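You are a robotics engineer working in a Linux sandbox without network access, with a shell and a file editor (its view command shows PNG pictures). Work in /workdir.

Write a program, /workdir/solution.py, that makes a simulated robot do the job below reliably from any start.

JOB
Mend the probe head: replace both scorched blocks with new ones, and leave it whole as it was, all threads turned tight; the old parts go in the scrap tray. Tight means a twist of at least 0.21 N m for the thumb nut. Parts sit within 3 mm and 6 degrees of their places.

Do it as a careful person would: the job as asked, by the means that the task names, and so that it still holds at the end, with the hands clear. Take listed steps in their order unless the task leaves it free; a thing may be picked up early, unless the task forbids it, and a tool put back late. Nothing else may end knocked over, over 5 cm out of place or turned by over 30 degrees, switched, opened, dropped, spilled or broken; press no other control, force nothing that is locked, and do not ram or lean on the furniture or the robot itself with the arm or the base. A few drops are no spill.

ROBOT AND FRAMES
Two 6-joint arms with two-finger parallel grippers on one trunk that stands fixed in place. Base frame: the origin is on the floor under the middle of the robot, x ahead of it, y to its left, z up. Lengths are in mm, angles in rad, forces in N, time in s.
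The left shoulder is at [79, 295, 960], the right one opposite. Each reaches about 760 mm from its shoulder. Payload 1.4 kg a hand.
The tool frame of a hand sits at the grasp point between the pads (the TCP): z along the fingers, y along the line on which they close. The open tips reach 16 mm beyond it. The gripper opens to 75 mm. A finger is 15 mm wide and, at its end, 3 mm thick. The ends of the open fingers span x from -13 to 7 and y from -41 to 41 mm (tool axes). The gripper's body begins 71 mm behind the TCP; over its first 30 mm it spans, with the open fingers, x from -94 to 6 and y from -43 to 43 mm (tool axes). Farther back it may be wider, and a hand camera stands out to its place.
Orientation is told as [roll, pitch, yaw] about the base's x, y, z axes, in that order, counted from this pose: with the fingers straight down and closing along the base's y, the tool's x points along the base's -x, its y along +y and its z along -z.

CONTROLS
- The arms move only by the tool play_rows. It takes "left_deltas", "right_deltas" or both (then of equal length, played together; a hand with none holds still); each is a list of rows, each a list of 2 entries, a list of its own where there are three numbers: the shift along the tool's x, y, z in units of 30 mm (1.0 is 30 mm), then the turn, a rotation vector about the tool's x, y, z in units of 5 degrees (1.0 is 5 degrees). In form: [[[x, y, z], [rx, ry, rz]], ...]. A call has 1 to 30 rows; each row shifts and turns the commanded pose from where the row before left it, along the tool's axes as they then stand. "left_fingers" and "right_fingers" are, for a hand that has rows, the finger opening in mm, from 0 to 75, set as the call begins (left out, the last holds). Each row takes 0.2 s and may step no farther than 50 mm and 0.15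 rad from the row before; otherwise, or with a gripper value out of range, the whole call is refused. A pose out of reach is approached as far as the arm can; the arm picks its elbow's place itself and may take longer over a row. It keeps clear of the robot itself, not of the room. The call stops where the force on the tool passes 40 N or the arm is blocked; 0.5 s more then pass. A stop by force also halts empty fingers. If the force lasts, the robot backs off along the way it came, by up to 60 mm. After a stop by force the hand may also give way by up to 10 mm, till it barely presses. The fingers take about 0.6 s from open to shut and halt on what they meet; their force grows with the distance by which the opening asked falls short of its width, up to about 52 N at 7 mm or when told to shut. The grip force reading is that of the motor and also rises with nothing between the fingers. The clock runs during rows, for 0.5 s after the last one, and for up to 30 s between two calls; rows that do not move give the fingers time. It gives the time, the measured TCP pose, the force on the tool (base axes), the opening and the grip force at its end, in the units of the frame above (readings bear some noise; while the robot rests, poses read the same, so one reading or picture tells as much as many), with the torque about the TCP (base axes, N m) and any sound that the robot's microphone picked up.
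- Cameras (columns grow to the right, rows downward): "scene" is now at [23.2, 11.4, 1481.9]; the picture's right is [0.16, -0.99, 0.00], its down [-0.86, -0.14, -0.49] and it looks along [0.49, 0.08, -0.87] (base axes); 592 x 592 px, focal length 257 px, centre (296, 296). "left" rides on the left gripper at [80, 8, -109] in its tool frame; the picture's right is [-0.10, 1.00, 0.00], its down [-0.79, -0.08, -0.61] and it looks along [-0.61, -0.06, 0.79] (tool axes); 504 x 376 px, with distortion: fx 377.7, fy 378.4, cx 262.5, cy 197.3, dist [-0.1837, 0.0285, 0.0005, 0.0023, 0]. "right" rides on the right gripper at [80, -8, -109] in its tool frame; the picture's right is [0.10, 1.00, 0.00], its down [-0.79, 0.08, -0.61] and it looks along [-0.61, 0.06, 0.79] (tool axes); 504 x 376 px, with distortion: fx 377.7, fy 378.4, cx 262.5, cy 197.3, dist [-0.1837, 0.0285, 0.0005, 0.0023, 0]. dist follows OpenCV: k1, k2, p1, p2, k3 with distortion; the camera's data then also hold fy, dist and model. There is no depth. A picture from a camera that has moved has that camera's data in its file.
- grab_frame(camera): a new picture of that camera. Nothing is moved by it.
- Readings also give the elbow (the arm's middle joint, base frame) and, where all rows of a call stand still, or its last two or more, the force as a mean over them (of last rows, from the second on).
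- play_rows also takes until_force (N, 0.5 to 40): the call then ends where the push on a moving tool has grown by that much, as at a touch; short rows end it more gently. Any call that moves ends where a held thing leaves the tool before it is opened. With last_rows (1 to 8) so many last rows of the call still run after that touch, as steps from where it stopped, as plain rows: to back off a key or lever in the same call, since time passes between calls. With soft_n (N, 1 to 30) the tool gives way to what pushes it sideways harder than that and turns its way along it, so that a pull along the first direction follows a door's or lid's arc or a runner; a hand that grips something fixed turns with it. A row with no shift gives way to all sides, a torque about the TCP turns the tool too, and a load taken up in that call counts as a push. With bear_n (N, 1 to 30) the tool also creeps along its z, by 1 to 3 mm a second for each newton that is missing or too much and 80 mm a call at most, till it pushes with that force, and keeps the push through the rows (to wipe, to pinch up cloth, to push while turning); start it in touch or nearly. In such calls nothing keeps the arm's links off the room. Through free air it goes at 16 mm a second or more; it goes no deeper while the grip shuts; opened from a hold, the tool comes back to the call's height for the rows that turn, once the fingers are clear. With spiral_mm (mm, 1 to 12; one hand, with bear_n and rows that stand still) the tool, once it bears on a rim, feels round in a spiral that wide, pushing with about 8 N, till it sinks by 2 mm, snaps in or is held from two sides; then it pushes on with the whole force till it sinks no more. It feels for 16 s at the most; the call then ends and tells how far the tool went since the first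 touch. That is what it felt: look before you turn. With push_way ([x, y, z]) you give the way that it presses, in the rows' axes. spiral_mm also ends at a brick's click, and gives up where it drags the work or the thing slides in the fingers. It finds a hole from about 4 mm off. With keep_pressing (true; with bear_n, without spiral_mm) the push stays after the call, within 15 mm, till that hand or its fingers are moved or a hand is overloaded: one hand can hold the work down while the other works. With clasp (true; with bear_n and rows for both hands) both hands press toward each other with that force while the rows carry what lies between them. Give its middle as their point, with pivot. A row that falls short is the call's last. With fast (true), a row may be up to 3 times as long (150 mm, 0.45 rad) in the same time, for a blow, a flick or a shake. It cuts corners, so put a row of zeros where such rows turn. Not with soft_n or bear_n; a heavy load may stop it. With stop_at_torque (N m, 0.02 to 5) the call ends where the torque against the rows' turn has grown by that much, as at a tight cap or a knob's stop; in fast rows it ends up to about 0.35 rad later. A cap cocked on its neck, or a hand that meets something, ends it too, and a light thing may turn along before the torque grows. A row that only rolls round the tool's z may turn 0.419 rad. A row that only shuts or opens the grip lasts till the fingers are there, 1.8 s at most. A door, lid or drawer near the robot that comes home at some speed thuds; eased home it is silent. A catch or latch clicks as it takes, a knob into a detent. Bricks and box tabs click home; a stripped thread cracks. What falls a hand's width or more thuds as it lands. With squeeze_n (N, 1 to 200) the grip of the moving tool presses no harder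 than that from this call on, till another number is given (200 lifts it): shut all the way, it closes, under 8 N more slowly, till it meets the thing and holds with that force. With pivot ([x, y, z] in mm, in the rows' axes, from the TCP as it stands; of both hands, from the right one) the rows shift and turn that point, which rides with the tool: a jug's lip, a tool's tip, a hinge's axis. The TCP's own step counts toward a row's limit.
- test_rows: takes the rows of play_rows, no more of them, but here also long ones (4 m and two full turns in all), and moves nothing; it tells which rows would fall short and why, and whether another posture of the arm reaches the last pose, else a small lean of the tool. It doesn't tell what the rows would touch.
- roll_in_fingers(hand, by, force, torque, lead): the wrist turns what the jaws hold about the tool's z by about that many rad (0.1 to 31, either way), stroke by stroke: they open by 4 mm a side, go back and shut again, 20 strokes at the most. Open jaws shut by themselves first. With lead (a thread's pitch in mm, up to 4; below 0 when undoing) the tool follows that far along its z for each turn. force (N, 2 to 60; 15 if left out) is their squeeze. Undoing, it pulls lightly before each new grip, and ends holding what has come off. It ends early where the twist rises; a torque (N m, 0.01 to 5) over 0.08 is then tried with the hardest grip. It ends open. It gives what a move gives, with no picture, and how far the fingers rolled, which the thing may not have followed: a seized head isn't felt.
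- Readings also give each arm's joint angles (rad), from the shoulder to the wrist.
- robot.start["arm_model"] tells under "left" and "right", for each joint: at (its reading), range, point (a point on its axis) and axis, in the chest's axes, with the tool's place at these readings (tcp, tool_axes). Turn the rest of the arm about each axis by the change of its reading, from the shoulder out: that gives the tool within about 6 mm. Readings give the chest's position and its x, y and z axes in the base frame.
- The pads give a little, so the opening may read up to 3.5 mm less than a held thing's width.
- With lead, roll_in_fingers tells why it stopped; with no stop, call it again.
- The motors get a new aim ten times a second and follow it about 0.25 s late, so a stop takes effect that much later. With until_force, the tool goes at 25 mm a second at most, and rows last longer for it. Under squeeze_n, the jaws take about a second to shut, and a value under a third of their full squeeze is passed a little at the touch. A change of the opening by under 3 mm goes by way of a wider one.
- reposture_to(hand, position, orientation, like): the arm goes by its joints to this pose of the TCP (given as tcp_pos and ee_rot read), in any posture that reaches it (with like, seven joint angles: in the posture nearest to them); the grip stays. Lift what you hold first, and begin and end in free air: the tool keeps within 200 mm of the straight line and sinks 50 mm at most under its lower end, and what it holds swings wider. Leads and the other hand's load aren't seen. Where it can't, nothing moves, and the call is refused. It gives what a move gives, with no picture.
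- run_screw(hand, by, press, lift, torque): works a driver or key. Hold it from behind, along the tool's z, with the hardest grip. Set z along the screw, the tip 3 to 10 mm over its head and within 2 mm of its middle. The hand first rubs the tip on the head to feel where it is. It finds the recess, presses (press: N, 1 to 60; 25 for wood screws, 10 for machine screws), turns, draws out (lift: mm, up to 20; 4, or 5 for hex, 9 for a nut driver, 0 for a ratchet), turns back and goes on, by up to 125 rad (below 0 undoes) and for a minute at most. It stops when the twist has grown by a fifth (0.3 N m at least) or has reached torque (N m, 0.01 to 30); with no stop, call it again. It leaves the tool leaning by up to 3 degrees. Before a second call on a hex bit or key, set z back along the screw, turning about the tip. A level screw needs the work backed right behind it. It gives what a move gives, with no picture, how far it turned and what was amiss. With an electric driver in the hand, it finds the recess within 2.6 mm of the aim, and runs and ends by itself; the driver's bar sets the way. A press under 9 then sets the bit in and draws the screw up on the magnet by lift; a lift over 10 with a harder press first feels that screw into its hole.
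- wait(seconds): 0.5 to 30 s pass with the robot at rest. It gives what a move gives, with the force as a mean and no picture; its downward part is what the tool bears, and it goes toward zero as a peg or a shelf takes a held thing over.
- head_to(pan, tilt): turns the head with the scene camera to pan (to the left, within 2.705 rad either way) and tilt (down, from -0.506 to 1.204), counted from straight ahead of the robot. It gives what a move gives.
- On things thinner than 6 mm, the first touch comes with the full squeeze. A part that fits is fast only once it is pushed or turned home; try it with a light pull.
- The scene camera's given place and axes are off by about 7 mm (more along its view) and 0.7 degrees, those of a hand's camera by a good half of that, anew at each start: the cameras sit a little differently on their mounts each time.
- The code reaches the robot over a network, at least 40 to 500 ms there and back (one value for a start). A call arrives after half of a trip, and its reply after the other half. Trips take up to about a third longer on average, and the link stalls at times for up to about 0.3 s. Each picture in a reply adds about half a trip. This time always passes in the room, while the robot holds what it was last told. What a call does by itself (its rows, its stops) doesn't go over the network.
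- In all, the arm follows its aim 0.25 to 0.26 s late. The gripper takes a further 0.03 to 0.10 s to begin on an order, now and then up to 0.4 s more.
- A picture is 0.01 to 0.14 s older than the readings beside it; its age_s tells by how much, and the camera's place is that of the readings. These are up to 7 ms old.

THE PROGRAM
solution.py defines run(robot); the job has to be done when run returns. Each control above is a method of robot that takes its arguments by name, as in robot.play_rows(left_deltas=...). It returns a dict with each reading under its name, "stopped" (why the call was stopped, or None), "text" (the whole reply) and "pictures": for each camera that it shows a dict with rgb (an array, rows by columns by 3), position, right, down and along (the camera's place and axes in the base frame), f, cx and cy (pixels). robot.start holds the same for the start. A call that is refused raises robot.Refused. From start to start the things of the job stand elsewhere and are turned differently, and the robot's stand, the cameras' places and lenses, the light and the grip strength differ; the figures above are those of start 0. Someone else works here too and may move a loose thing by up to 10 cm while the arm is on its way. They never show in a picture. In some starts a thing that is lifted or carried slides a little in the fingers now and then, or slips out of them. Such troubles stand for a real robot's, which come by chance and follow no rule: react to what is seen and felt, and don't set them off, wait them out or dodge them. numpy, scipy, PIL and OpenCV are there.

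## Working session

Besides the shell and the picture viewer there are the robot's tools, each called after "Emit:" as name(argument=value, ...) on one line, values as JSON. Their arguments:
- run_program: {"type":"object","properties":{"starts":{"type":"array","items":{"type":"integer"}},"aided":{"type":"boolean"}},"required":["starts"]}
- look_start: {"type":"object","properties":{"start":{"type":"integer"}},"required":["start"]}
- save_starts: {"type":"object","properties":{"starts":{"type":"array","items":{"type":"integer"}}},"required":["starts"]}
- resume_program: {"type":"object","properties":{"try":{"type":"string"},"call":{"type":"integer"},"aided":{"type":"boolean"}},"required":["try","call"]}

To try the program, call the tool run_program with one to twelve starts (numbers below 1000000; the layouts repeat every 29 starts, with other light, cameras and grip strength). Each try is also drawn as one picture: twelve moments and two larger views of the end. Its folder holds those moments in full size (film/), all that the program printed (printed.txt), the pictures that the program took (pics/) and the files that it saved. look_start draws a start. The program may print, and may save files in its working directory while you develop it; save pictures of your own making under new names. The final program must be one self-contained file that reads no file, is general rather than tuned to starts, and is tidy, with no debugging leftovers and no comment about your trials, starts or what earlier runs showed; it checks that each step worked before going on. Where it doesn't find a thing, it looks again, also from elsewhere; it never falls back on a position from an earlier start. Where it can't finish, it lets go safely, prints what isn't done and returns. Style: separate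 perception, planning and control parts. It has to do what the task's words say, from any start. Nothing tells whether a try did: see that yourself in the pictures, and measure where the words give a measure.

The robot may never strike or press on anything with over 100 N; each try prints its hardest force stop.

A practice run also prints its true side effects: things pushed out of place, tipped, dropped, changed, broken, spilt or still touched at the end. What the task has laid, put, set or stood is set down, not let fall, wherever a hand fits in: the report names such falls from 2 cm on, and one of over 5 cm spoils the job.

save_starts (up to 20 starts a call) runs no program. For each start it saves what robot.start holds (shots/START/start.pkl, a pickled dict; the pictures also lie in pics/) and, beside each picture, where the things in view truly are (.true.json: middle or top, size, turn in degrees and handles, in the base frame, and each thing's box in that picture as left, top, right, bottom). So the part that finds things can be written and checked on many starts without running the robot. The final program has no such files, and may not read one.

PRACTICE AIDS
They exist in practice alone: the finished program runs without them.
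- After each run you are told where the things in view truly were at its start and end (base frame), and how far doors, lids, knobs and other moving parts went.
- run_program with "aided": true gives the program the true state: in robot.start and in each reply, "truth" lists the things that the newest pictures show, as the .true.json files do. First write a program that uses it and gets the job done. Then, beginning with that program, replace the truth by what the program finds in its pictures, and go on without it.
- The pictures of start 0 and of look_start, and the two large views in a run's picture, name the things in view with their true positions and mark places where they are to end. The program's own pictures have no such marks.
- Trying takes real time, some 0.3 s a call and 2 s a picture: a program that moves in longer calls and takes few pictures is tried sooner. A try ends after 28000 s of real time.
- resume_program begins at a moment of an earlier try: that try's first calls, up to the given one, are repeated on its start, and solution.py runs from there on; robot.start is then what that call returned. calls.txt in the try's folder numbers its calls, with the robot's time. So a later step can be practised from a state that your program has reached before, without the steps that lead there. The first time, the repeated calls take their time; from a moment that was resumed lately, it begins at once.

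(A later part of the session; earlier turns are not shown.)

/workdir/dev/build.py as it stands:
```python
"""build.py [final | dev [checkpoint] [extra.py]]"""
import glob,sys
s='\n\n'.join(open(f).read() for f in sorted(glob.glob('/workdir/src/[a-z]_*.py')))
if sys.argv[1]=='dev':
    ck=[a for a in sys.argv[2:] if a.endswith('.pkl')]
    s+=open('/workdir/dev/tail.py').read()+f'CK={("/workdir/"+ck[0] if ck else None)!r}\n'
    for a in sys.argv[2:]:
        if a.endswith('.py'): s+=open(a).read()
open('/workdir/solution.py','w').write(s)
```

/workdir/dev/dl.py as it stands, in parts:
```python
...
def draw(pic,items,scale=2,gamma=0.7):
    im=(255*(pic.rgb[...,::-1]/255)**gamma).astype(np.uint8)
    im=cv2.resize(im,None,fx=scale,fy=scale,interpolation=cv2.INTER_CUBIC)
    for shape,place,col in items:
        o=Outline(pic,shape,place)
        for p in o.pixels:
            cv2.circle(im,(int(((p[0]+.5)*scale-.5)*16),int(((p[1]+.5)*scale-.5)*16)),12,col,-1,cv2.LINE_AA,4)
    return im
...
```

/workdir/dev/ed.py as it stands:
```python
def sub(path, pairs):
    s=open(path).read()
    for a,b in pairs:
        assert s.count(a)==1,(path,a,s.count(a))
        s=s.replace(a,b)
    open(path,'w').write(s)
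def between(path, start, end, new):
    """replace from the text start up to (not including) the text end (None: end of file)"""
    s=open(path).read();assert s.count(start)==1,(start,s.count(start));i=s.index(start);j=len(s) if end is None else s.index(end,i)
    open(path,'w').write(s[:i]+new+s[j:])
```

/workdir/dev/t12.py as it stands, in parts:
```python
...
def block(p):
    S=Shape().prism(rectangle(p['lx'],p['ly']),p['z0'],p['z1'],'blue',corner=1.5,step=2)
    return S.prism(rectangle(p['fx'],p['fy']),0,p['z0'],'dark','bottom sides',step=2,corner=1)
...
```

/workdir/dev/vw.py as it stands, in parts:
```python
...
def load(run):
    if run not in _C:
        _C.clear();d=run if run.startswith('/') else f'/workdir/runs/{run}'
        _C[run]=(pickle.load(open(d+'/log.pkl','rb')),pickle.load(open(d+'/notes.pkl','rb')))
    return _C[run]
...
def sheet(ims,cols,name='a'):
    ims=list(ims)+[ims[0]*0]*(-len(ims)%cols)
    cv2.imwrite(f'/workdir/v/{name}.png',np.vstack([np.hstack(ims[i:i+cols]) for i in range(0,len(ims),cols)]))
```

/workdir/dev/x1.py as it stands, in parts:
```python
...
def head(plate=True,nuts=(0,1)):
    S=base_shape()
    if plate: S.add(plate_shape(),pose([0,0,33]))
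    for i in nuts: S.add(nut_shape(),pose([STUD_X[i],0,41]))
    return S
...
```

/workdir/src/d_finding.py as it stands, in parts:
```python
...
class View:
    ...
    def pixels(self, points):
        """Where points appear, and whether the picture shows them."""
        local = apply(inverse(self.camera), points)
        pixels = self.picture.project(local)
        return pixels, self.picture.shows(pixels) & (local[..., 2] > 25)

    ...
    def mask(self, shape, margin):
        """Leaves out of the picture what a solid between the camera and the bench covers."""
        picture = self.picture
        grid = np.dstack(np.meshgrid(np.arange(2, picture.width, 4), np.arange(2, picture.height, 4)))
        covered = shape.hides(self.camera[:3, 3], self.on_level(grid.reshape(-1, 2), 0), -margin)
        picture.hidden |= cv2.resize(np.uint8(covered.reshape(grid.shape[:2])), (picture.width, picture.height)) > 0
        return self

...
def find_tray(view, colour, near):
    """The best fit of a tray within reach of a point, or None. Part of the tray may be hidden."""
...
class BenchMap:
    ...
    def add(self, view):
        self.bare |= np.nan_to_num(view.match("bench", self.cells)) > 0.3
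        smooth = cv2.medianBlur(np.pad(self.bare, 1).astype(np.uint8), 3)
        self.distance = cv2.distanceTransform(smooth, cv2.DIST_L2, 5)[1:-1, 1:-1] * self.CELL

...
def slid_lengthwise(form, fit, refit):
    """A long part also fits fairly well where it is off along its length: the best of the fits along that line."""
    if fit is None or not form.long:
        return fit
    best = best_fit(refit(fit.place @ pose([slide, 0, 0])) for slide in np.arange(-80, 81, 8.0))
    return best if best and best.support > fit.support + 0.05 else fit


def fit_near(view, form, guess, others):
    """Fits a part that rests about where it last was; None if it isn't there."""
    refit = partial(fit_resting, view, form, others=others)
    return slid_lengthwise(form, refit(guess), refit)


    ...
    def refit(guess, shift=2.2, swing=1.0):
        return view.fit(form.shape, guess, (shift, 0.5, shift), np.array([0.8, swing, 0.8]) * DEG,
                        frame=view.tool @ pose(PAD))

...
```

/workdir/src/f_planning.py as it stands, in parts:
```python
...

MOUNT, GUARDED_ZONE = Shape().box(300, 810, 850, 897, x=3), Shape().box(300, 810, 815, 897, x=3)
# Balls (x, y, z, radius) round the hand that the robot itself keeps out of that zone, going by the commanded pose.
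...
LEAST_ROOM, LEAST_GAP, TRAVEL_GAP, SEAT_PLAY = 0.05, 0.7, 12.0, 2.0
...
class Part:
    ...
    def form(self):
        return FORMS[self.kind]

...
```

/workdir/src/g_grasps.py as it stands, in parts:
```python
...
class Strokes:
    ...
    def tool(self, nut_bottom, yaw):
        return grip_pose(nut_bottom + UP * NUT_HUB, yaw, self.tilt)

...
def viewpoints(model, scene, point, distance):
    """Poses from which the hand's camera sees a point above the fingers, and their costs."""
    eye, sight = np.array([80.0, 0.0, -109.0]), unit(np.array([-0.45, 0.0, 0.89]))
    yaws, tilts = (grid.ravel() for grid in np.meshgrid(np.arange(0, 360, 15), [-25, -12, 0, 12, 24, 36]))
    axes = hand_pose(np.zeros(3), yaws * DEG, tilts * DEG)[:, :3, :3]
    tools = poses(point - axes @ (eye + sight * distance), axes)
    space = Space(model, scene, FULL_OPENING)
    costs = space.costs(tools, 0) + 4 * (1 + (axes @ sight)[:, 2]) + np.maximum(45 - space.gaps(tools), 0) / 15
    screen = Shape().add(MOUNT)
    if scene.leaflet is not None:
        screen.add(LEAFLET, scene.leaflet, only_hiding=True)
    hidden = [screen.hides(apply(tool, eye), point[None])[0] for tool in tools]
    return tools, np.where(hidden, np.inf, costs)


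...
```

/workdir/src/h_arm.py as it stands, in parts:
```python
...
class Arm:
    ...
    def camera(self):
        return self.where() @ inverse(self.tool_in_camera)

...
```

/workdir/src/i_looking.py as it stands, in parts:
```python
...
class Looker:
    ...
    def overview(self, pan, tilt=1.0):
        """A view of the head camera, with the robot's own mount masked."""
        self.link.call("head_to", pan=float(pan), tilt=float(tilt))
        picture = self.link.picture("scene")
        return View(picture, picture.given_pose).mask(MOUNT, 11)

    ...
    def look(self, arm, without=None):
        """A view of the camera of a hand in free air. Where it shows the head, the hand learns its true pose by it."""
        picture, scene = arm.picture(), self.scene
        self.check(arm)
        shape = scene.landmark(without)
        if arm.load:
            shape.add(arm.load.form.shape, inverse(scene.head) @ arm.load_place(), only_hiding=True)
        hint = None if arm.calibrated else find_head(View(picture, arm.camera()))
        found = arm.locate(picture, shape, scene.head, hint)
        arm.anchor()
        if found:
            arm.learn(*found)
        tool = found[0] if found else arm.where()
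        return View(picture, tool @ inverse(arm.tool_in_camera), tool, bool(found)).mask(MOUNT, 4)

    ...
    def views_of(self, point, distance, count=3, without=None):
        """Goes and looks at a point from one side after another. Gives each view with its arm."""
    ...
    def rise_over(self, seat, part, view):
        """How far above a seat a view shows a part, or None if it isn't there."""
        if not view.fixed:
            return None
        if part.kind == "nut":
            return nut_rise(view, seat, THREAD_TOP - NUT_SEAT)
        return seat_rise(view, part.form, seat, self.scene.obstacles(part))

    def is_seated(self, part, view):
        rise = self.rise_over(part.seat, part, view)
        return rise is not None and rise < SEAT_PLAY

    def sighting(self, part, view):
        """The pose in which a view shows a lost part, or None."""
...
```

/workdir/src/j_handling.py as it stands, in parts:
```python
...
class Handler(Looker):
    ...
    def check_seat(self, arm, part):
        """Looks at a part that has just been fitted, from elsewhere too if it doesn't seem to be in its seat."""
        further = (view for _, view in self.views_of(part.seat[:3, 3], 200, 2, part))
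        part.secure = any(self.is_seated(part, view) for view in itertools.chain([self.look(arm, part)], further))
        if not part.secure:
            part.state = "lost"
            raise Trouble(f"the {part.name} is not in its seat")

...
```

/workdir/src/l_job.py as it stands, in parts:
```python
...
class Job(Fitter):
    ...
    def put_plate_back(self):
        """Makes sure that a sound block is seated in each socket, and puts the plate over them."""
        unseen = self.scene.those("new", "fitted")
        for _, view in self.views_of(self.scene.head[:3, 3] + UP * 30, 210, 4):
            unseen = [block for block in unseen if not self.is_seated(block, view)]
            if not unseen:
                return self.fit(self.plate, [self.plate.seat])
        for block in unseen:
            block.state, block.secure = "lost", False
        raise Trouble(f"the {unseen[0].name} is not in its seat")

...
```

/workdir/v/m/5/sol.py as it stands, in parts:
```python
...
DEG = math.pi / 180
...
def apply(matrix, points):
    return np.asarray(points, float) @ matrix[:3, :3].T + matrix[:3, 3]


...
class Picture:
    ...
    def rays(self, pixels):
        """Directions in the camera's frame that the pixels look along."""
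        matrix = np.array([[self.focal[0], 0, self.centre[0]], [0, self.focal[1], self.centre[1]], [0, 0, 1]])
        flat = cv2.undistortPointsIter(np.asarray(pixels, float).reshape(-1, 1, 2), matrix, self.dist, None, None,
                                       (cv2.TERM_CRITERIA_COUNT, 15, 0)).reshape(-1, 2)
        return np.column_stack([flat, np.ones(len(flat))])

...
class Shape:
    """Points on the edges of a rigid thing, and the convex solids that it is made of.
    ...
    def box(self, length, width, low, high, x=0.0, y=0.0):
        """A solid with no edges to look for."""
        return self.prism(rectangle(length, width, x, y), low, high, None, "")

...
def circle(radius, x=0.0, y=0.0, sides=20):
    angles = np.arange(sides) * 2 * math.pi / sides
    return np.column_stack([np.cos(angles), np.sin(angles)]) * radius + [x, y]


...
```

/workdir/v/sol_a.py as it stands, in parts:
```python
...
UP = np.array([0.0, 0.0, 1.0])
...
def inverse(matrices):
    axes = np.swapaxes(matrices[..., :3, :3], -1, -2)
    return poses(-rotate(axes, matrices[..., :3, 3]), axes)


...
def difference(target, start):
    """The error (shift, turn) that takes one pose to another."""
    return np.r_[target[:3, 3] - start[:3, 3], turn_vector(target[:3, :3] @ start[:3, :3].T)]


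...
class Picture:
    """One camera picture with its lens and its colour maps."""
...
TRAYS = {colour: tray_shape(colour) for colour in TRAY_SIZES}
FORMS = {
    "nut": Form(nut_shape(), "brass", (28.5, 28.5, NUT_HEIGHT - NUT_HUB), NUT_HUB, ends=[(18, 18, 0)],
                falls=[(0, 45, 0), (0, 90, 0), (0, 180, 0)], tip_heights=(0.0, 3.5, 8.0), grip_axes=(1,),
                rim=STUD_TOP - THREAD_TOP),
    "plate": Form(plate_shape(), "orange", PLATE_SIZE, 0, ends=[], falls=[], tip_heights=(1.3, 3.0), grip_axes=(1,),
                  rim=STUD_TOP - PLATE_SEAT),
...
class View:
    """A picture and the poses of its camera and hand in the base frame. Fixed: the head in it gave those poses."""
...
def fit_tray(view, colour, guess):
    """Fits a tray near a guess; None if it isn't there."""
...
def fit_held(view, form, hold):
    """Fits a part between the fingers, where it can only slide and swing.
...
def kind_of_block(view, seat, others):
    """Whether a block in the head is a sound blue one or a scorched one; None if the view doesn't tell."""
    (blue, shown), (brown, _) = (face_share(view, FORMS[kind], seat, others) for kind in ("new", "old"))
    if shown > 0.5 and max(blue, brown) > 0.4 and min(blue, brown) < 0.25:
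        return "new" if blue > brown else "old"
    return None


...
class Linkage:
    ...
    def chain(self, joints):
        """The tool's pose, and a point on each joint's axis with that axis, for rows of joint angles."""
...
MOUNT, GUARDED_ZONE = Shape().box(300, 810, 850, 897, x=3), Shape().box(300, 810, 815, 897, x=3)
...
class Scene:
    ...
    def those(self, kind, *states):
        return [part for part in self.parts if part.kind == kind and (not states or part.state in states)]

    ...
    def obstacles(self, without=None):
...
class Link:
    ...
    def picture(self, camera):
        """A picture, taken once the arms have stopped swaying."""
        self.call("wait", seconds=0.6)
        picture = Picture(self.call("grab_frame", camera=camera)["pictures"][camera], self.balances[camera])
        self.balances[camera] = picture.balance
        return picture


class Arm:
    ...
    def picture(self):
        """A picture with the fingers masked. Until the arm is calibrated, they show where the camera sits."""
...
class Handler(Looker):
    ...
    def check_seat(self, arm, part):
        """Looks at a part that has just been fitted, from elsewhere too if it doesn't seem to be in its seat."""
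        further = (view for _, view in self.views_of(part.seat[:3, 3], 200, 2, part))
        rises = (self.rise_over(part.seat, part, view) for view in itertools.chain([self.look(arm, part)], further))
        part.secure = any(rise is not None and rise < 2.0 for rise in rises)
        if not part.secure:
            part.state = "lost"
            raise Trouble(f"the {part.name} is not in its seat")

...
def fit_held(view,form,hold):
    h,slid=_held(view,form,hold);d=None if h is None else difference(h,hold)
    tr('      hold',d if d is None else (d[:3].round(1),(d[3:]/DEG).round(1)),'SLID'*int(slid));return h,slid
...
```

```bash
cd /workdir/dev; cat > p1.py <<'E'
from ed import *
sub('../src/l_job.py',[
('''        """Makes sure that a sound block is seated in each socket, and puts the plate over them."""
        unseen = self.scene.those("new", "fitted")
        for _, view in self.views_of(self.scene.head[:3, 3] + UP * 30, 210, 4):
            unseen = [block for block in unseen if not self.is_seated(block, view)]
''','''        """Makes sure that a sound block sits in each socket, and puts the plate over them."""
        scene = self.scene
        unseen = scene.those("new", "fitted")
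        for _, view in self.views_of(scene.head[:3, 3] + UP * 30, 210, 4):
            unseen = [block for block in unseen if kind_of_block(view, block.seat, scene.obstacles(block)) != "new"]
'''),
('''is not in its seat")''','''is not in its socket")'''),
])
sub('../src/i_looking.py',[
('''    def is_seated(self, part, view):
        rise = self.rise_over(part.seat, part, view)
        return rise is not None and rise < SEAT_PLAY

''','')])
sub('../src/j_handling.py',[
('''        part.secure = any(self.is_seated(part, view) for view in itertools.chain([self.look(arm, part)], further))
''','''        rises = (self.rise_over(part.seat, part, view) for view in itertools.chain([self.look(arm, part)], further))
        part.secure = any(rise is not None and rise < SEAT_PLAY for rise in rises)
''')])
E
python p1.py
cat > a_tmp.py <<'E'
from vw import *
t=time.time()
v,S,k=view('022_start118',287);p=S.those('plate')[0]
f=fit_near(v,p.form,p.place,S.obstacles(p));print((inverse(p.place)@f.place)[:3,3],f.support,time.time()-t)
v,S,k=view('022_start118',294);h,slid=fit_held(v,p.form,k['grasp']);print(difference(h,k['grasp']),slid,time.time()-t)
v,S,k=view('022_start139',164);h,slid=fit_held(v,FORMS['old'],k['grasp']);print(h is not None and difference(h,k['grasp']),slid)
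v,S,k=view('022_start121',171);print(fit_tray(v,'red',S.trays['red']));v.mask(MOUNT,4);f=fit_tray(v,'red',S.trays['red']);print(f and f.support)
im=draw(v.picture,[(TRAYS['red'],inverse(v.camera)@S.trays['red'],(0,255,0))],1);im[v.picture.hidden]=im[v.picture.hidden]//2+np.uint8([60,0,60])
L,N=load('022_start121')
o=[o for n,k,o in L if n=='grab_frame' and k['camera']=='scene'][0];pic=Picture(o['pictures']['scene']);w=View(pic,pic.given_pose).mask(MOUNT,11)
im2=draw(pic,[],1);im2[pic.hidden]=im2[pic.hidden]//2+np.uint8([60,0,60])
cv2.imwrite('../v/a.png',np.hstack([cv2.copyMakeBorder(im,0,216,0,0,0),im2]))
v,S,k=view('022_start124',295);p=S.those('new','loose')[0];f=fit_near(v,p.form,p.place,S.obstacles(p));print(f and (f.support,f.rise,difference(f.place,p.place)))
E
python a_tmp.py; cd ..; python dev/build.py dev; cp solution.py v/sol_a.py; cd dev; (SOL=/workdir/v/sol_a.py python mock.py 22 5 > ../v/m1.txt 2>&1 &); SOL=/workdir/v/sol_a.py python mock.py 2 16; sleep 20; cat ../v/m1.txt
```

```text
[ 19.4  -17.65   0.  ] 0.8189978212544204 5.774876832962036
[25.51  0.3  -1.71 -0.   -0.09  0.01] True 9.563308477401733
False False
None
None
(0.6755284993532845, np.float64(1.4208172753567396), array([ 5.  , -0.44,  0.  ,  0.  ,  0.  ,  0.04]))
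START 2
The probe head is mended.
END t 741 calls 350 pics 58
   nutA [-94   0  41] T0.42 | nutB [94  0 41] T0.42 | plate [ 0  0 33] | b0 RED | b1 [-19   0   8] | b2 RED | b3 [57  0  8] | spare [19  0  8] | spare [-57   0   8]
cpu 85
START 16
The probe head is mended.
END t 781 calls 378 pics 62
   nutA [-94   0  41] T0.42 | nutB [94  0 41] T0.42 | plate [ 0  0 33] | b0 RED | b1 [-19   0   8] | b2 RED | b3 [57  0  8] | spare [-57   0   8] | spare [19  0  8]
cpu 87
START 22
The probe head is mended.
END t 754 calls 366 pics 61
   nutA [-94   0  41] T0.42 | nutB [94  0 41] T0.42 | plate [ 0  0 33] | b0 RED | b1 [-19   0   8] | b2 RED | b3 [57  0  8] | spare [-57   0   8] | spare [19  0  8]
cpu 139
```

View /workdir/v/a.png

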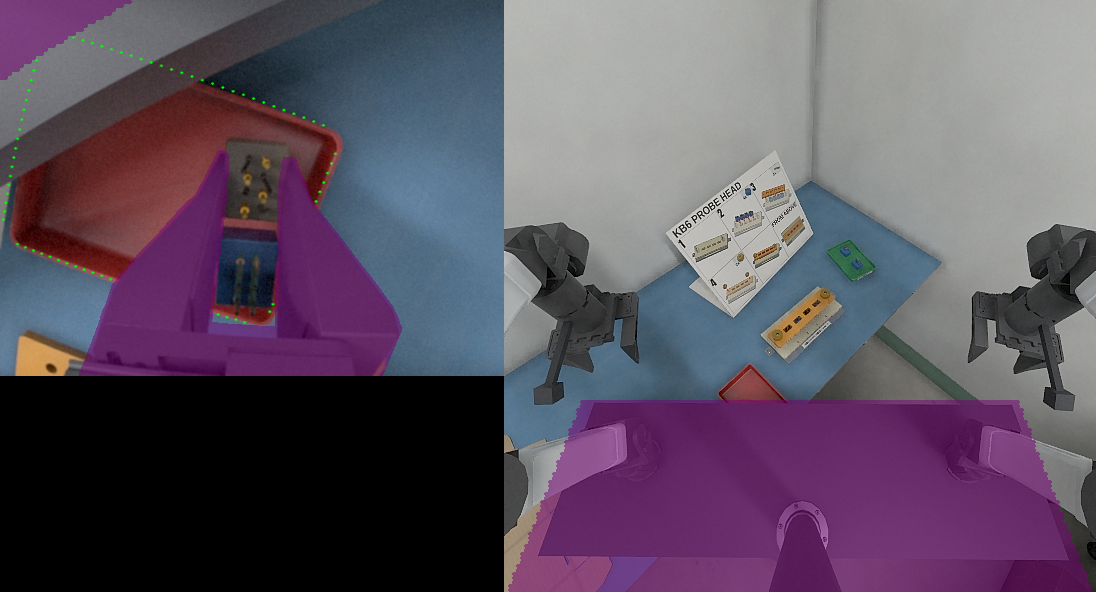

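```bash
cd /workdir/dev; cat > a_tmp.py <<'E'
from vw import *
ims=[]
for run in ('022_start121','022_start138','022_start142'):
    L,N=load(run)
    for n,k in N.items():
        c=k['camera'][:3,3]
        if c[0]<260 and abs(c[1])<380 and len(ims)<6 and 'look_with' in k['caller']:
            v,S,k=view(run,n);print(run,n,c.round(),v.fixed)
            im=draw(v.picture,[],1)
            for (x,z),col in (((150,893),(0,255,0)),((150,850),(255,0,0)),((150,815),(0,0,255))):
                px,sh=v.pixels(np.array([[x,y,z] for y in range(-300,300,4)],float))
                for p in px[sh]: cv2.circle(im,tuple(int(a) for a in p),1,col,-1)
            ims.append(im)
sheet(ims,3)
E
python a_tmp.py
```

```text
022_start121 171 [186. 171. 926.] False
022_start121 200 [190.  81. 897.] True
022_start121 221 [195.  30. 899.] True
022_start138 172 [192. 131. 913.] False
022_start138 198 [185.  98. 917.] False
022_start138 261 [253. -65. 825.] True
```

View /workdir/v/a.png

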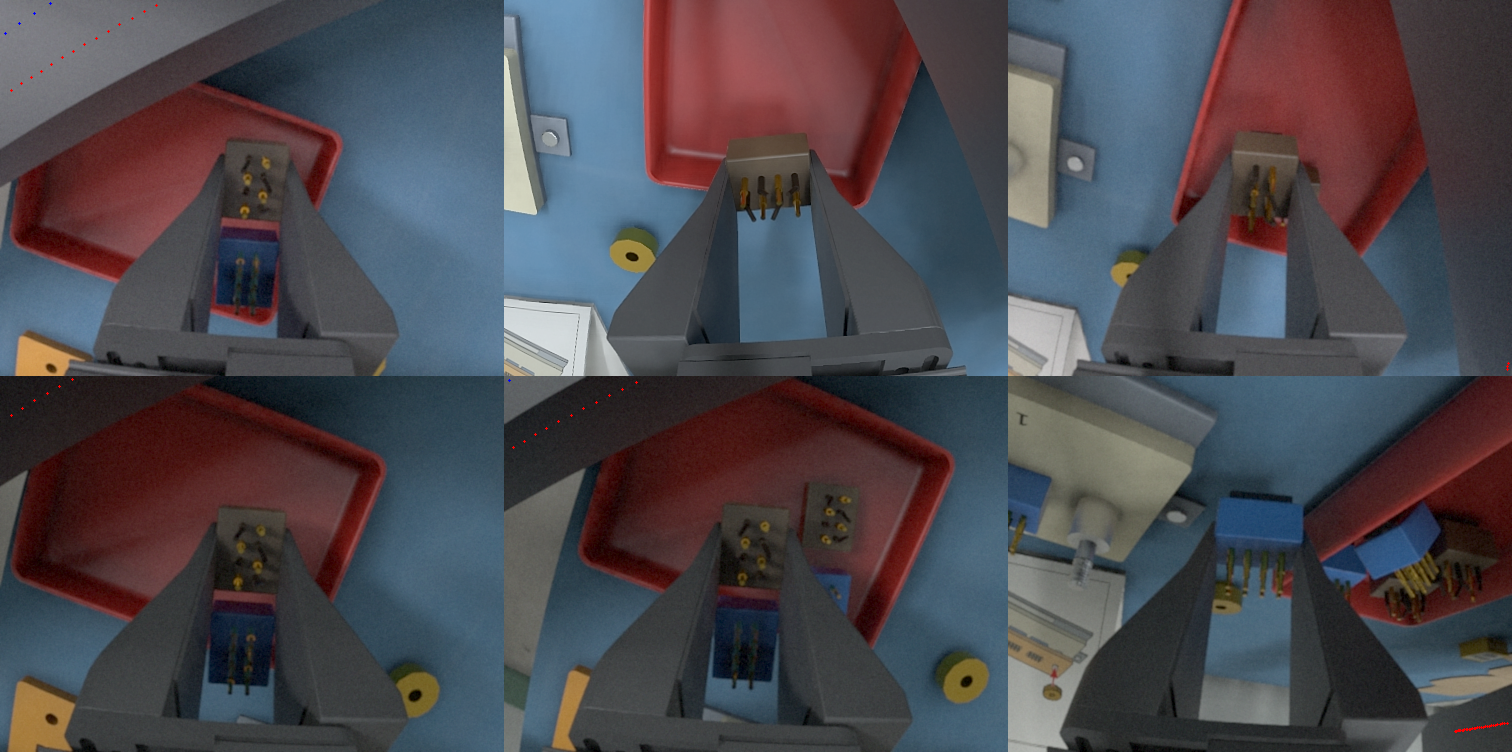

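```bash
cd /workdir/dev; cat > a_tmp.py <<'E'
from vw import *
for run,n,name,px in (('121',171,'low',[(0,190),(190,82)]),('121',171,'top',[(0,152),(290,0)]),('121',200,'low',[(391,0),(503,262)]),('121',221,'low',[(384,0),(450,370)]),('138',172,'low',[(0,105),(215,0)]),('138',198,'low',[(0,135),(290,0)]),('138',198,'top',[(0,38),(75,0)])):
    v,S,k=view('022_start'+run,n);r=v.picture.rays(np.array(px,float))@v.camera[:3,:3].T;c=v.camera[:3,3]
    print(run,n,name,c[[0,2]].round(),'x at z=893,880,860,840,820',[(c[0]+(z-c[2])*r[:,0]/r[:,2]).round() for z in (893,880,860,840,820)])
E
python a_tmp.py
```

```text
121 171 low [186. 926.] x at z=893,880,860,840,820 [array([183., 183.]), array([182., 181.]), array([180., 179.]), array([178., 177.]), array([176., 174.])]
121 171 top [186. 926.] x at z=893,880,860,840,820 [array([180., 180.]), array([177., 177.]), array([173., 173.]), array([169., 170.]), array([166., 166.])]
121 200 low [190. 897.] x at z=893,880,860,840,820 [array([189., 189.]), array([187., 187.]), array([183., 183.]), array([180., 179.]), array([176., 175.])]
121 221 low [195. 899.] x at z=893,880,860,840,820 [array([194., 194.]), array([191., 191.]), array([186., 187.]), array([182., 182.]), array([177., 178.])]
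138 172 low [192. 913.] x at z=893,880,860,840,820 [array([187., 187.]), array([183., 183.]), array([177., 178.]), array([172., 172.]), array([166., 167.])]
138 198 low [185. 917.] x at z=893,880,860,840,820 [array([180., 180.]), array([178., 178.]), array([174., 174.]), array([170., 169.]), array([166., 165.])]
138 198 top [185. 917.] x at z=893,880,860,840,820 [array([175., 175.]), array([169., 169.]), array([160., 161.]), array([151., 152.]), array([142., 143.])]
```

```bash
cd /workdir/dev; cat > p1.py <<'E'
from ed import *
sub('../src/f_planning.py',[
('''MOUNT, GUARDED_ZONE =''','''# The robot's mount: what it hides from the cameras, and what the hands keep out of.
MOUNT_SCREEN = Shape().box(350, 870, 818, 870)
MOUNT, GUARDED_ZONE ='''),
])
sub('../src/g_grasps.py',[('screen = Shape().add(MOUNT)','screen = Shape().add(MOUNT_SCREEN)')])
sub('../src/i_looking.py',[('.mask(MOUNT, 11)','.mask(MOUNT_SCREEN, 0)'),('.mask(MOUNT, 4)','.mask(MOUNT_SCREEN, 3)')])
E
python p1.py
cat > a_tmp.py <<'E'
from vw import *
for run in sorted(glob.glob('/workdir/runs/022_start*')):
    L,N=load(run)
    o=[o for n,k,o in L if n=='grab_frame' and k['camera']=='scene'][0];pic=Picture(o['pictures']['scene']);w=View(pic,pic.given_pose).mask(MOUNT_SCREEN,0)
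    k0=N[min(N)];f=find_tray(w,'red',k0['head'][:3,3]);s=f'{run[-3:]} over {f and round(f.support,2)} {f and difference(f.place,k0["trays"]["red"])[:2].round(1)}'
    for n,k in N.items():
        if 'scrap' in k['caller'] and 'pick' not in k['caller']:
            v,S,k=view(run,n);a=fit_tray(v,'red',S.trays['red']);b=fit_tray(v.mask(MOUNT_SCREEN,3),'red',S.trays['red'])
            s+=f' | {a and round(a.support,2)}>{b and (round(b.support,2),round(b.count))}'.replace('np.float64','')
    print(s)
E
python a_tmp.py; cat ../v/m1.txt | tail -5
```

```text
118 over 0.71 [0. 0.] | 0.7>((0.7), 36) | 0.79>((0.79), 38) | 0.85>((0.85), 67) | 0.84>((0.84), 74)
120 over 0.82 [-0.1 -0.1] | 0.88>((0.88), 54) | 0.86>((0.86), 63) | 0.83>((0.83), 49) | 0.88>((0.88), 51)
121 over 0.9 [-0.  0.] | None>((0.81), 34) | 0.73>((0.78), 29) | 0.81>((0.89), 34) | 0.67>((0.88), 36) | 0.69>((0.87), 35)
124 over 0.82 [0. 0.] | 0.85>((0.85), 45) | 0.9>((0.9), 46) | 0.86>((0.86), 56) | 0.86>((0.86), 61)
126 over 0.76 [0. 0.] | 0.86>((0.86), 74) | 0.87>((0.87), 73) | 0.73>((0.73), 62) | 0.81>((0.81), 70)
130 over 0.8 [-0.1 -0.2] | 0.86>((0.86), 46) | 0.89>((0.89), 46) | 0.73>((0.73), 57) | 0.74>((0.74), 57)
132 over 0.81 [-0.1 -0.1] | 0.76>((0.76), 68) | 0.75>((0.75), 66) | 0.83>((0.83), 45) | 0.85>((0.85), 45)
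133 over 0.86 [0.3 0.1] | 0.87>((0.87), 60) | 0.77>((0.77), 60) | 0.72>((0.72), 63) | 0.86>((0.86), 57)
135 over 0.81 [-0.2 -0.1] | 0.83>((0.83), 60) | 0.8>((0.8), 57) | 0.82>((0.82), 41) | 0.88>((0.88), 41)
138 over 0.92 [0. 0.] | 0.72>((0.81), 33) | 0.79>((0.87), 36) | 0.73>((0.79), 32) | 0.79>((0.84), 37)
139 over 0.91 [0. 0.] | 0.84>((0.84), 41)
142 over 0.92 [0.1 0. ] | 0.83>((0.83), 64) | 0.84>((0.84), 54) | 0.82>((0.89), 36) | 0.79>((0.88), 33)
START 5
The probe head is mended.
END t 745 calls 359 pics 61
   nutA [-94   0  41] T0.42 | nutB [94  0 41] T0.42 | plate [ 0  0 33] | b0 RED | b1 [-19   0   8] | b2 RED | b3 [57  0  8] | spare [-57   0   8] | spare [19  0  8]
cpu 96
```

```bash
cd /workdir/dev; cat > p1.py <<'E'
from ed import *
between('../src/d_finding.py','    near, far = refit(view.tool @ hold), refit','def seat_rise','''    first = refit(view.tool @ hold)
    near = slid_lengthwise(form, first, refit)
    far = refit(near.place, 5.0, 10.0)
    slide = np.linalg.norm(apply(far.place, form.middle) - apply(near.place, form.middle))
    fit = far if far.support > max(near.support + 0.08, 0.72) and slide < 10 else near
    seen = fit.support > 0.45 and fit.count > 8
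    return inverse(view.tool) @ fit.place if seen else None, seen and fit is not first


''')
E
python p1.py
cat > a_tmp.py <<'E'
from vw import *
ims=[]
for n in (294,298):
    L,N=load('022_start118');n=min(m for m in N if m>=n)
    v,S,k=view('022_start118',n);F=FORMS['plate'];h,slid=fit_held(v,F,k['grasp']);d=difference(h,k['grasp']);print(d[:3],d[3:]/DEG,slid)
    ims.append(draw(v.picture,[(F.shape,inverse(v.camera)@v.tool@h,(0,255,0))],1.2))
sheet(ims,2)
E
python a_tmp.py
```

```text
[25.51  0.3  -1.71] [-0.2  -4.9   0.31] True
[25.56  0.3  -1.8 ] [-0.23 -4.79  0.34] True
```

View /workdir/v/a.png

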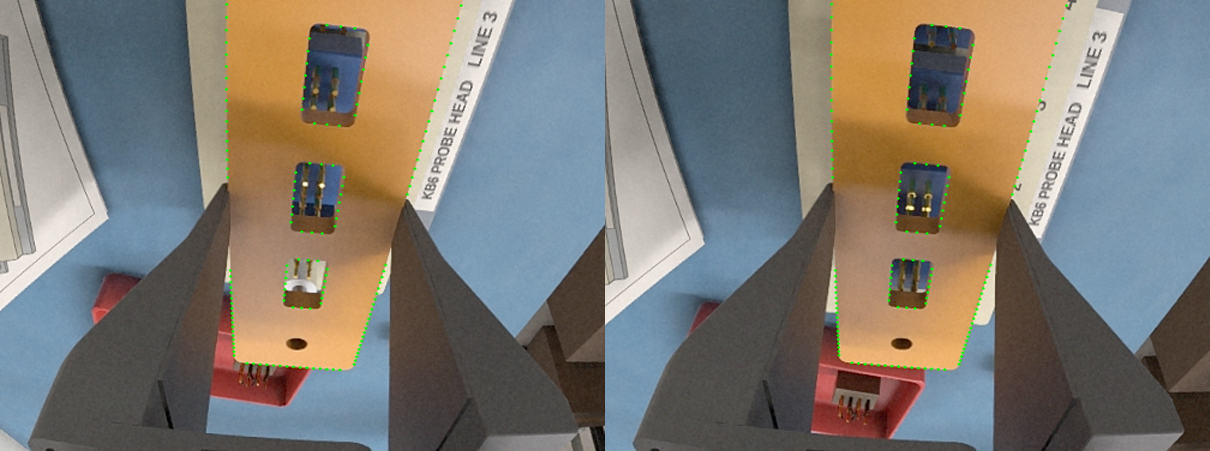

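```bash
cd /workdir; python dev/build.py dev
```

```text
(no output)
```

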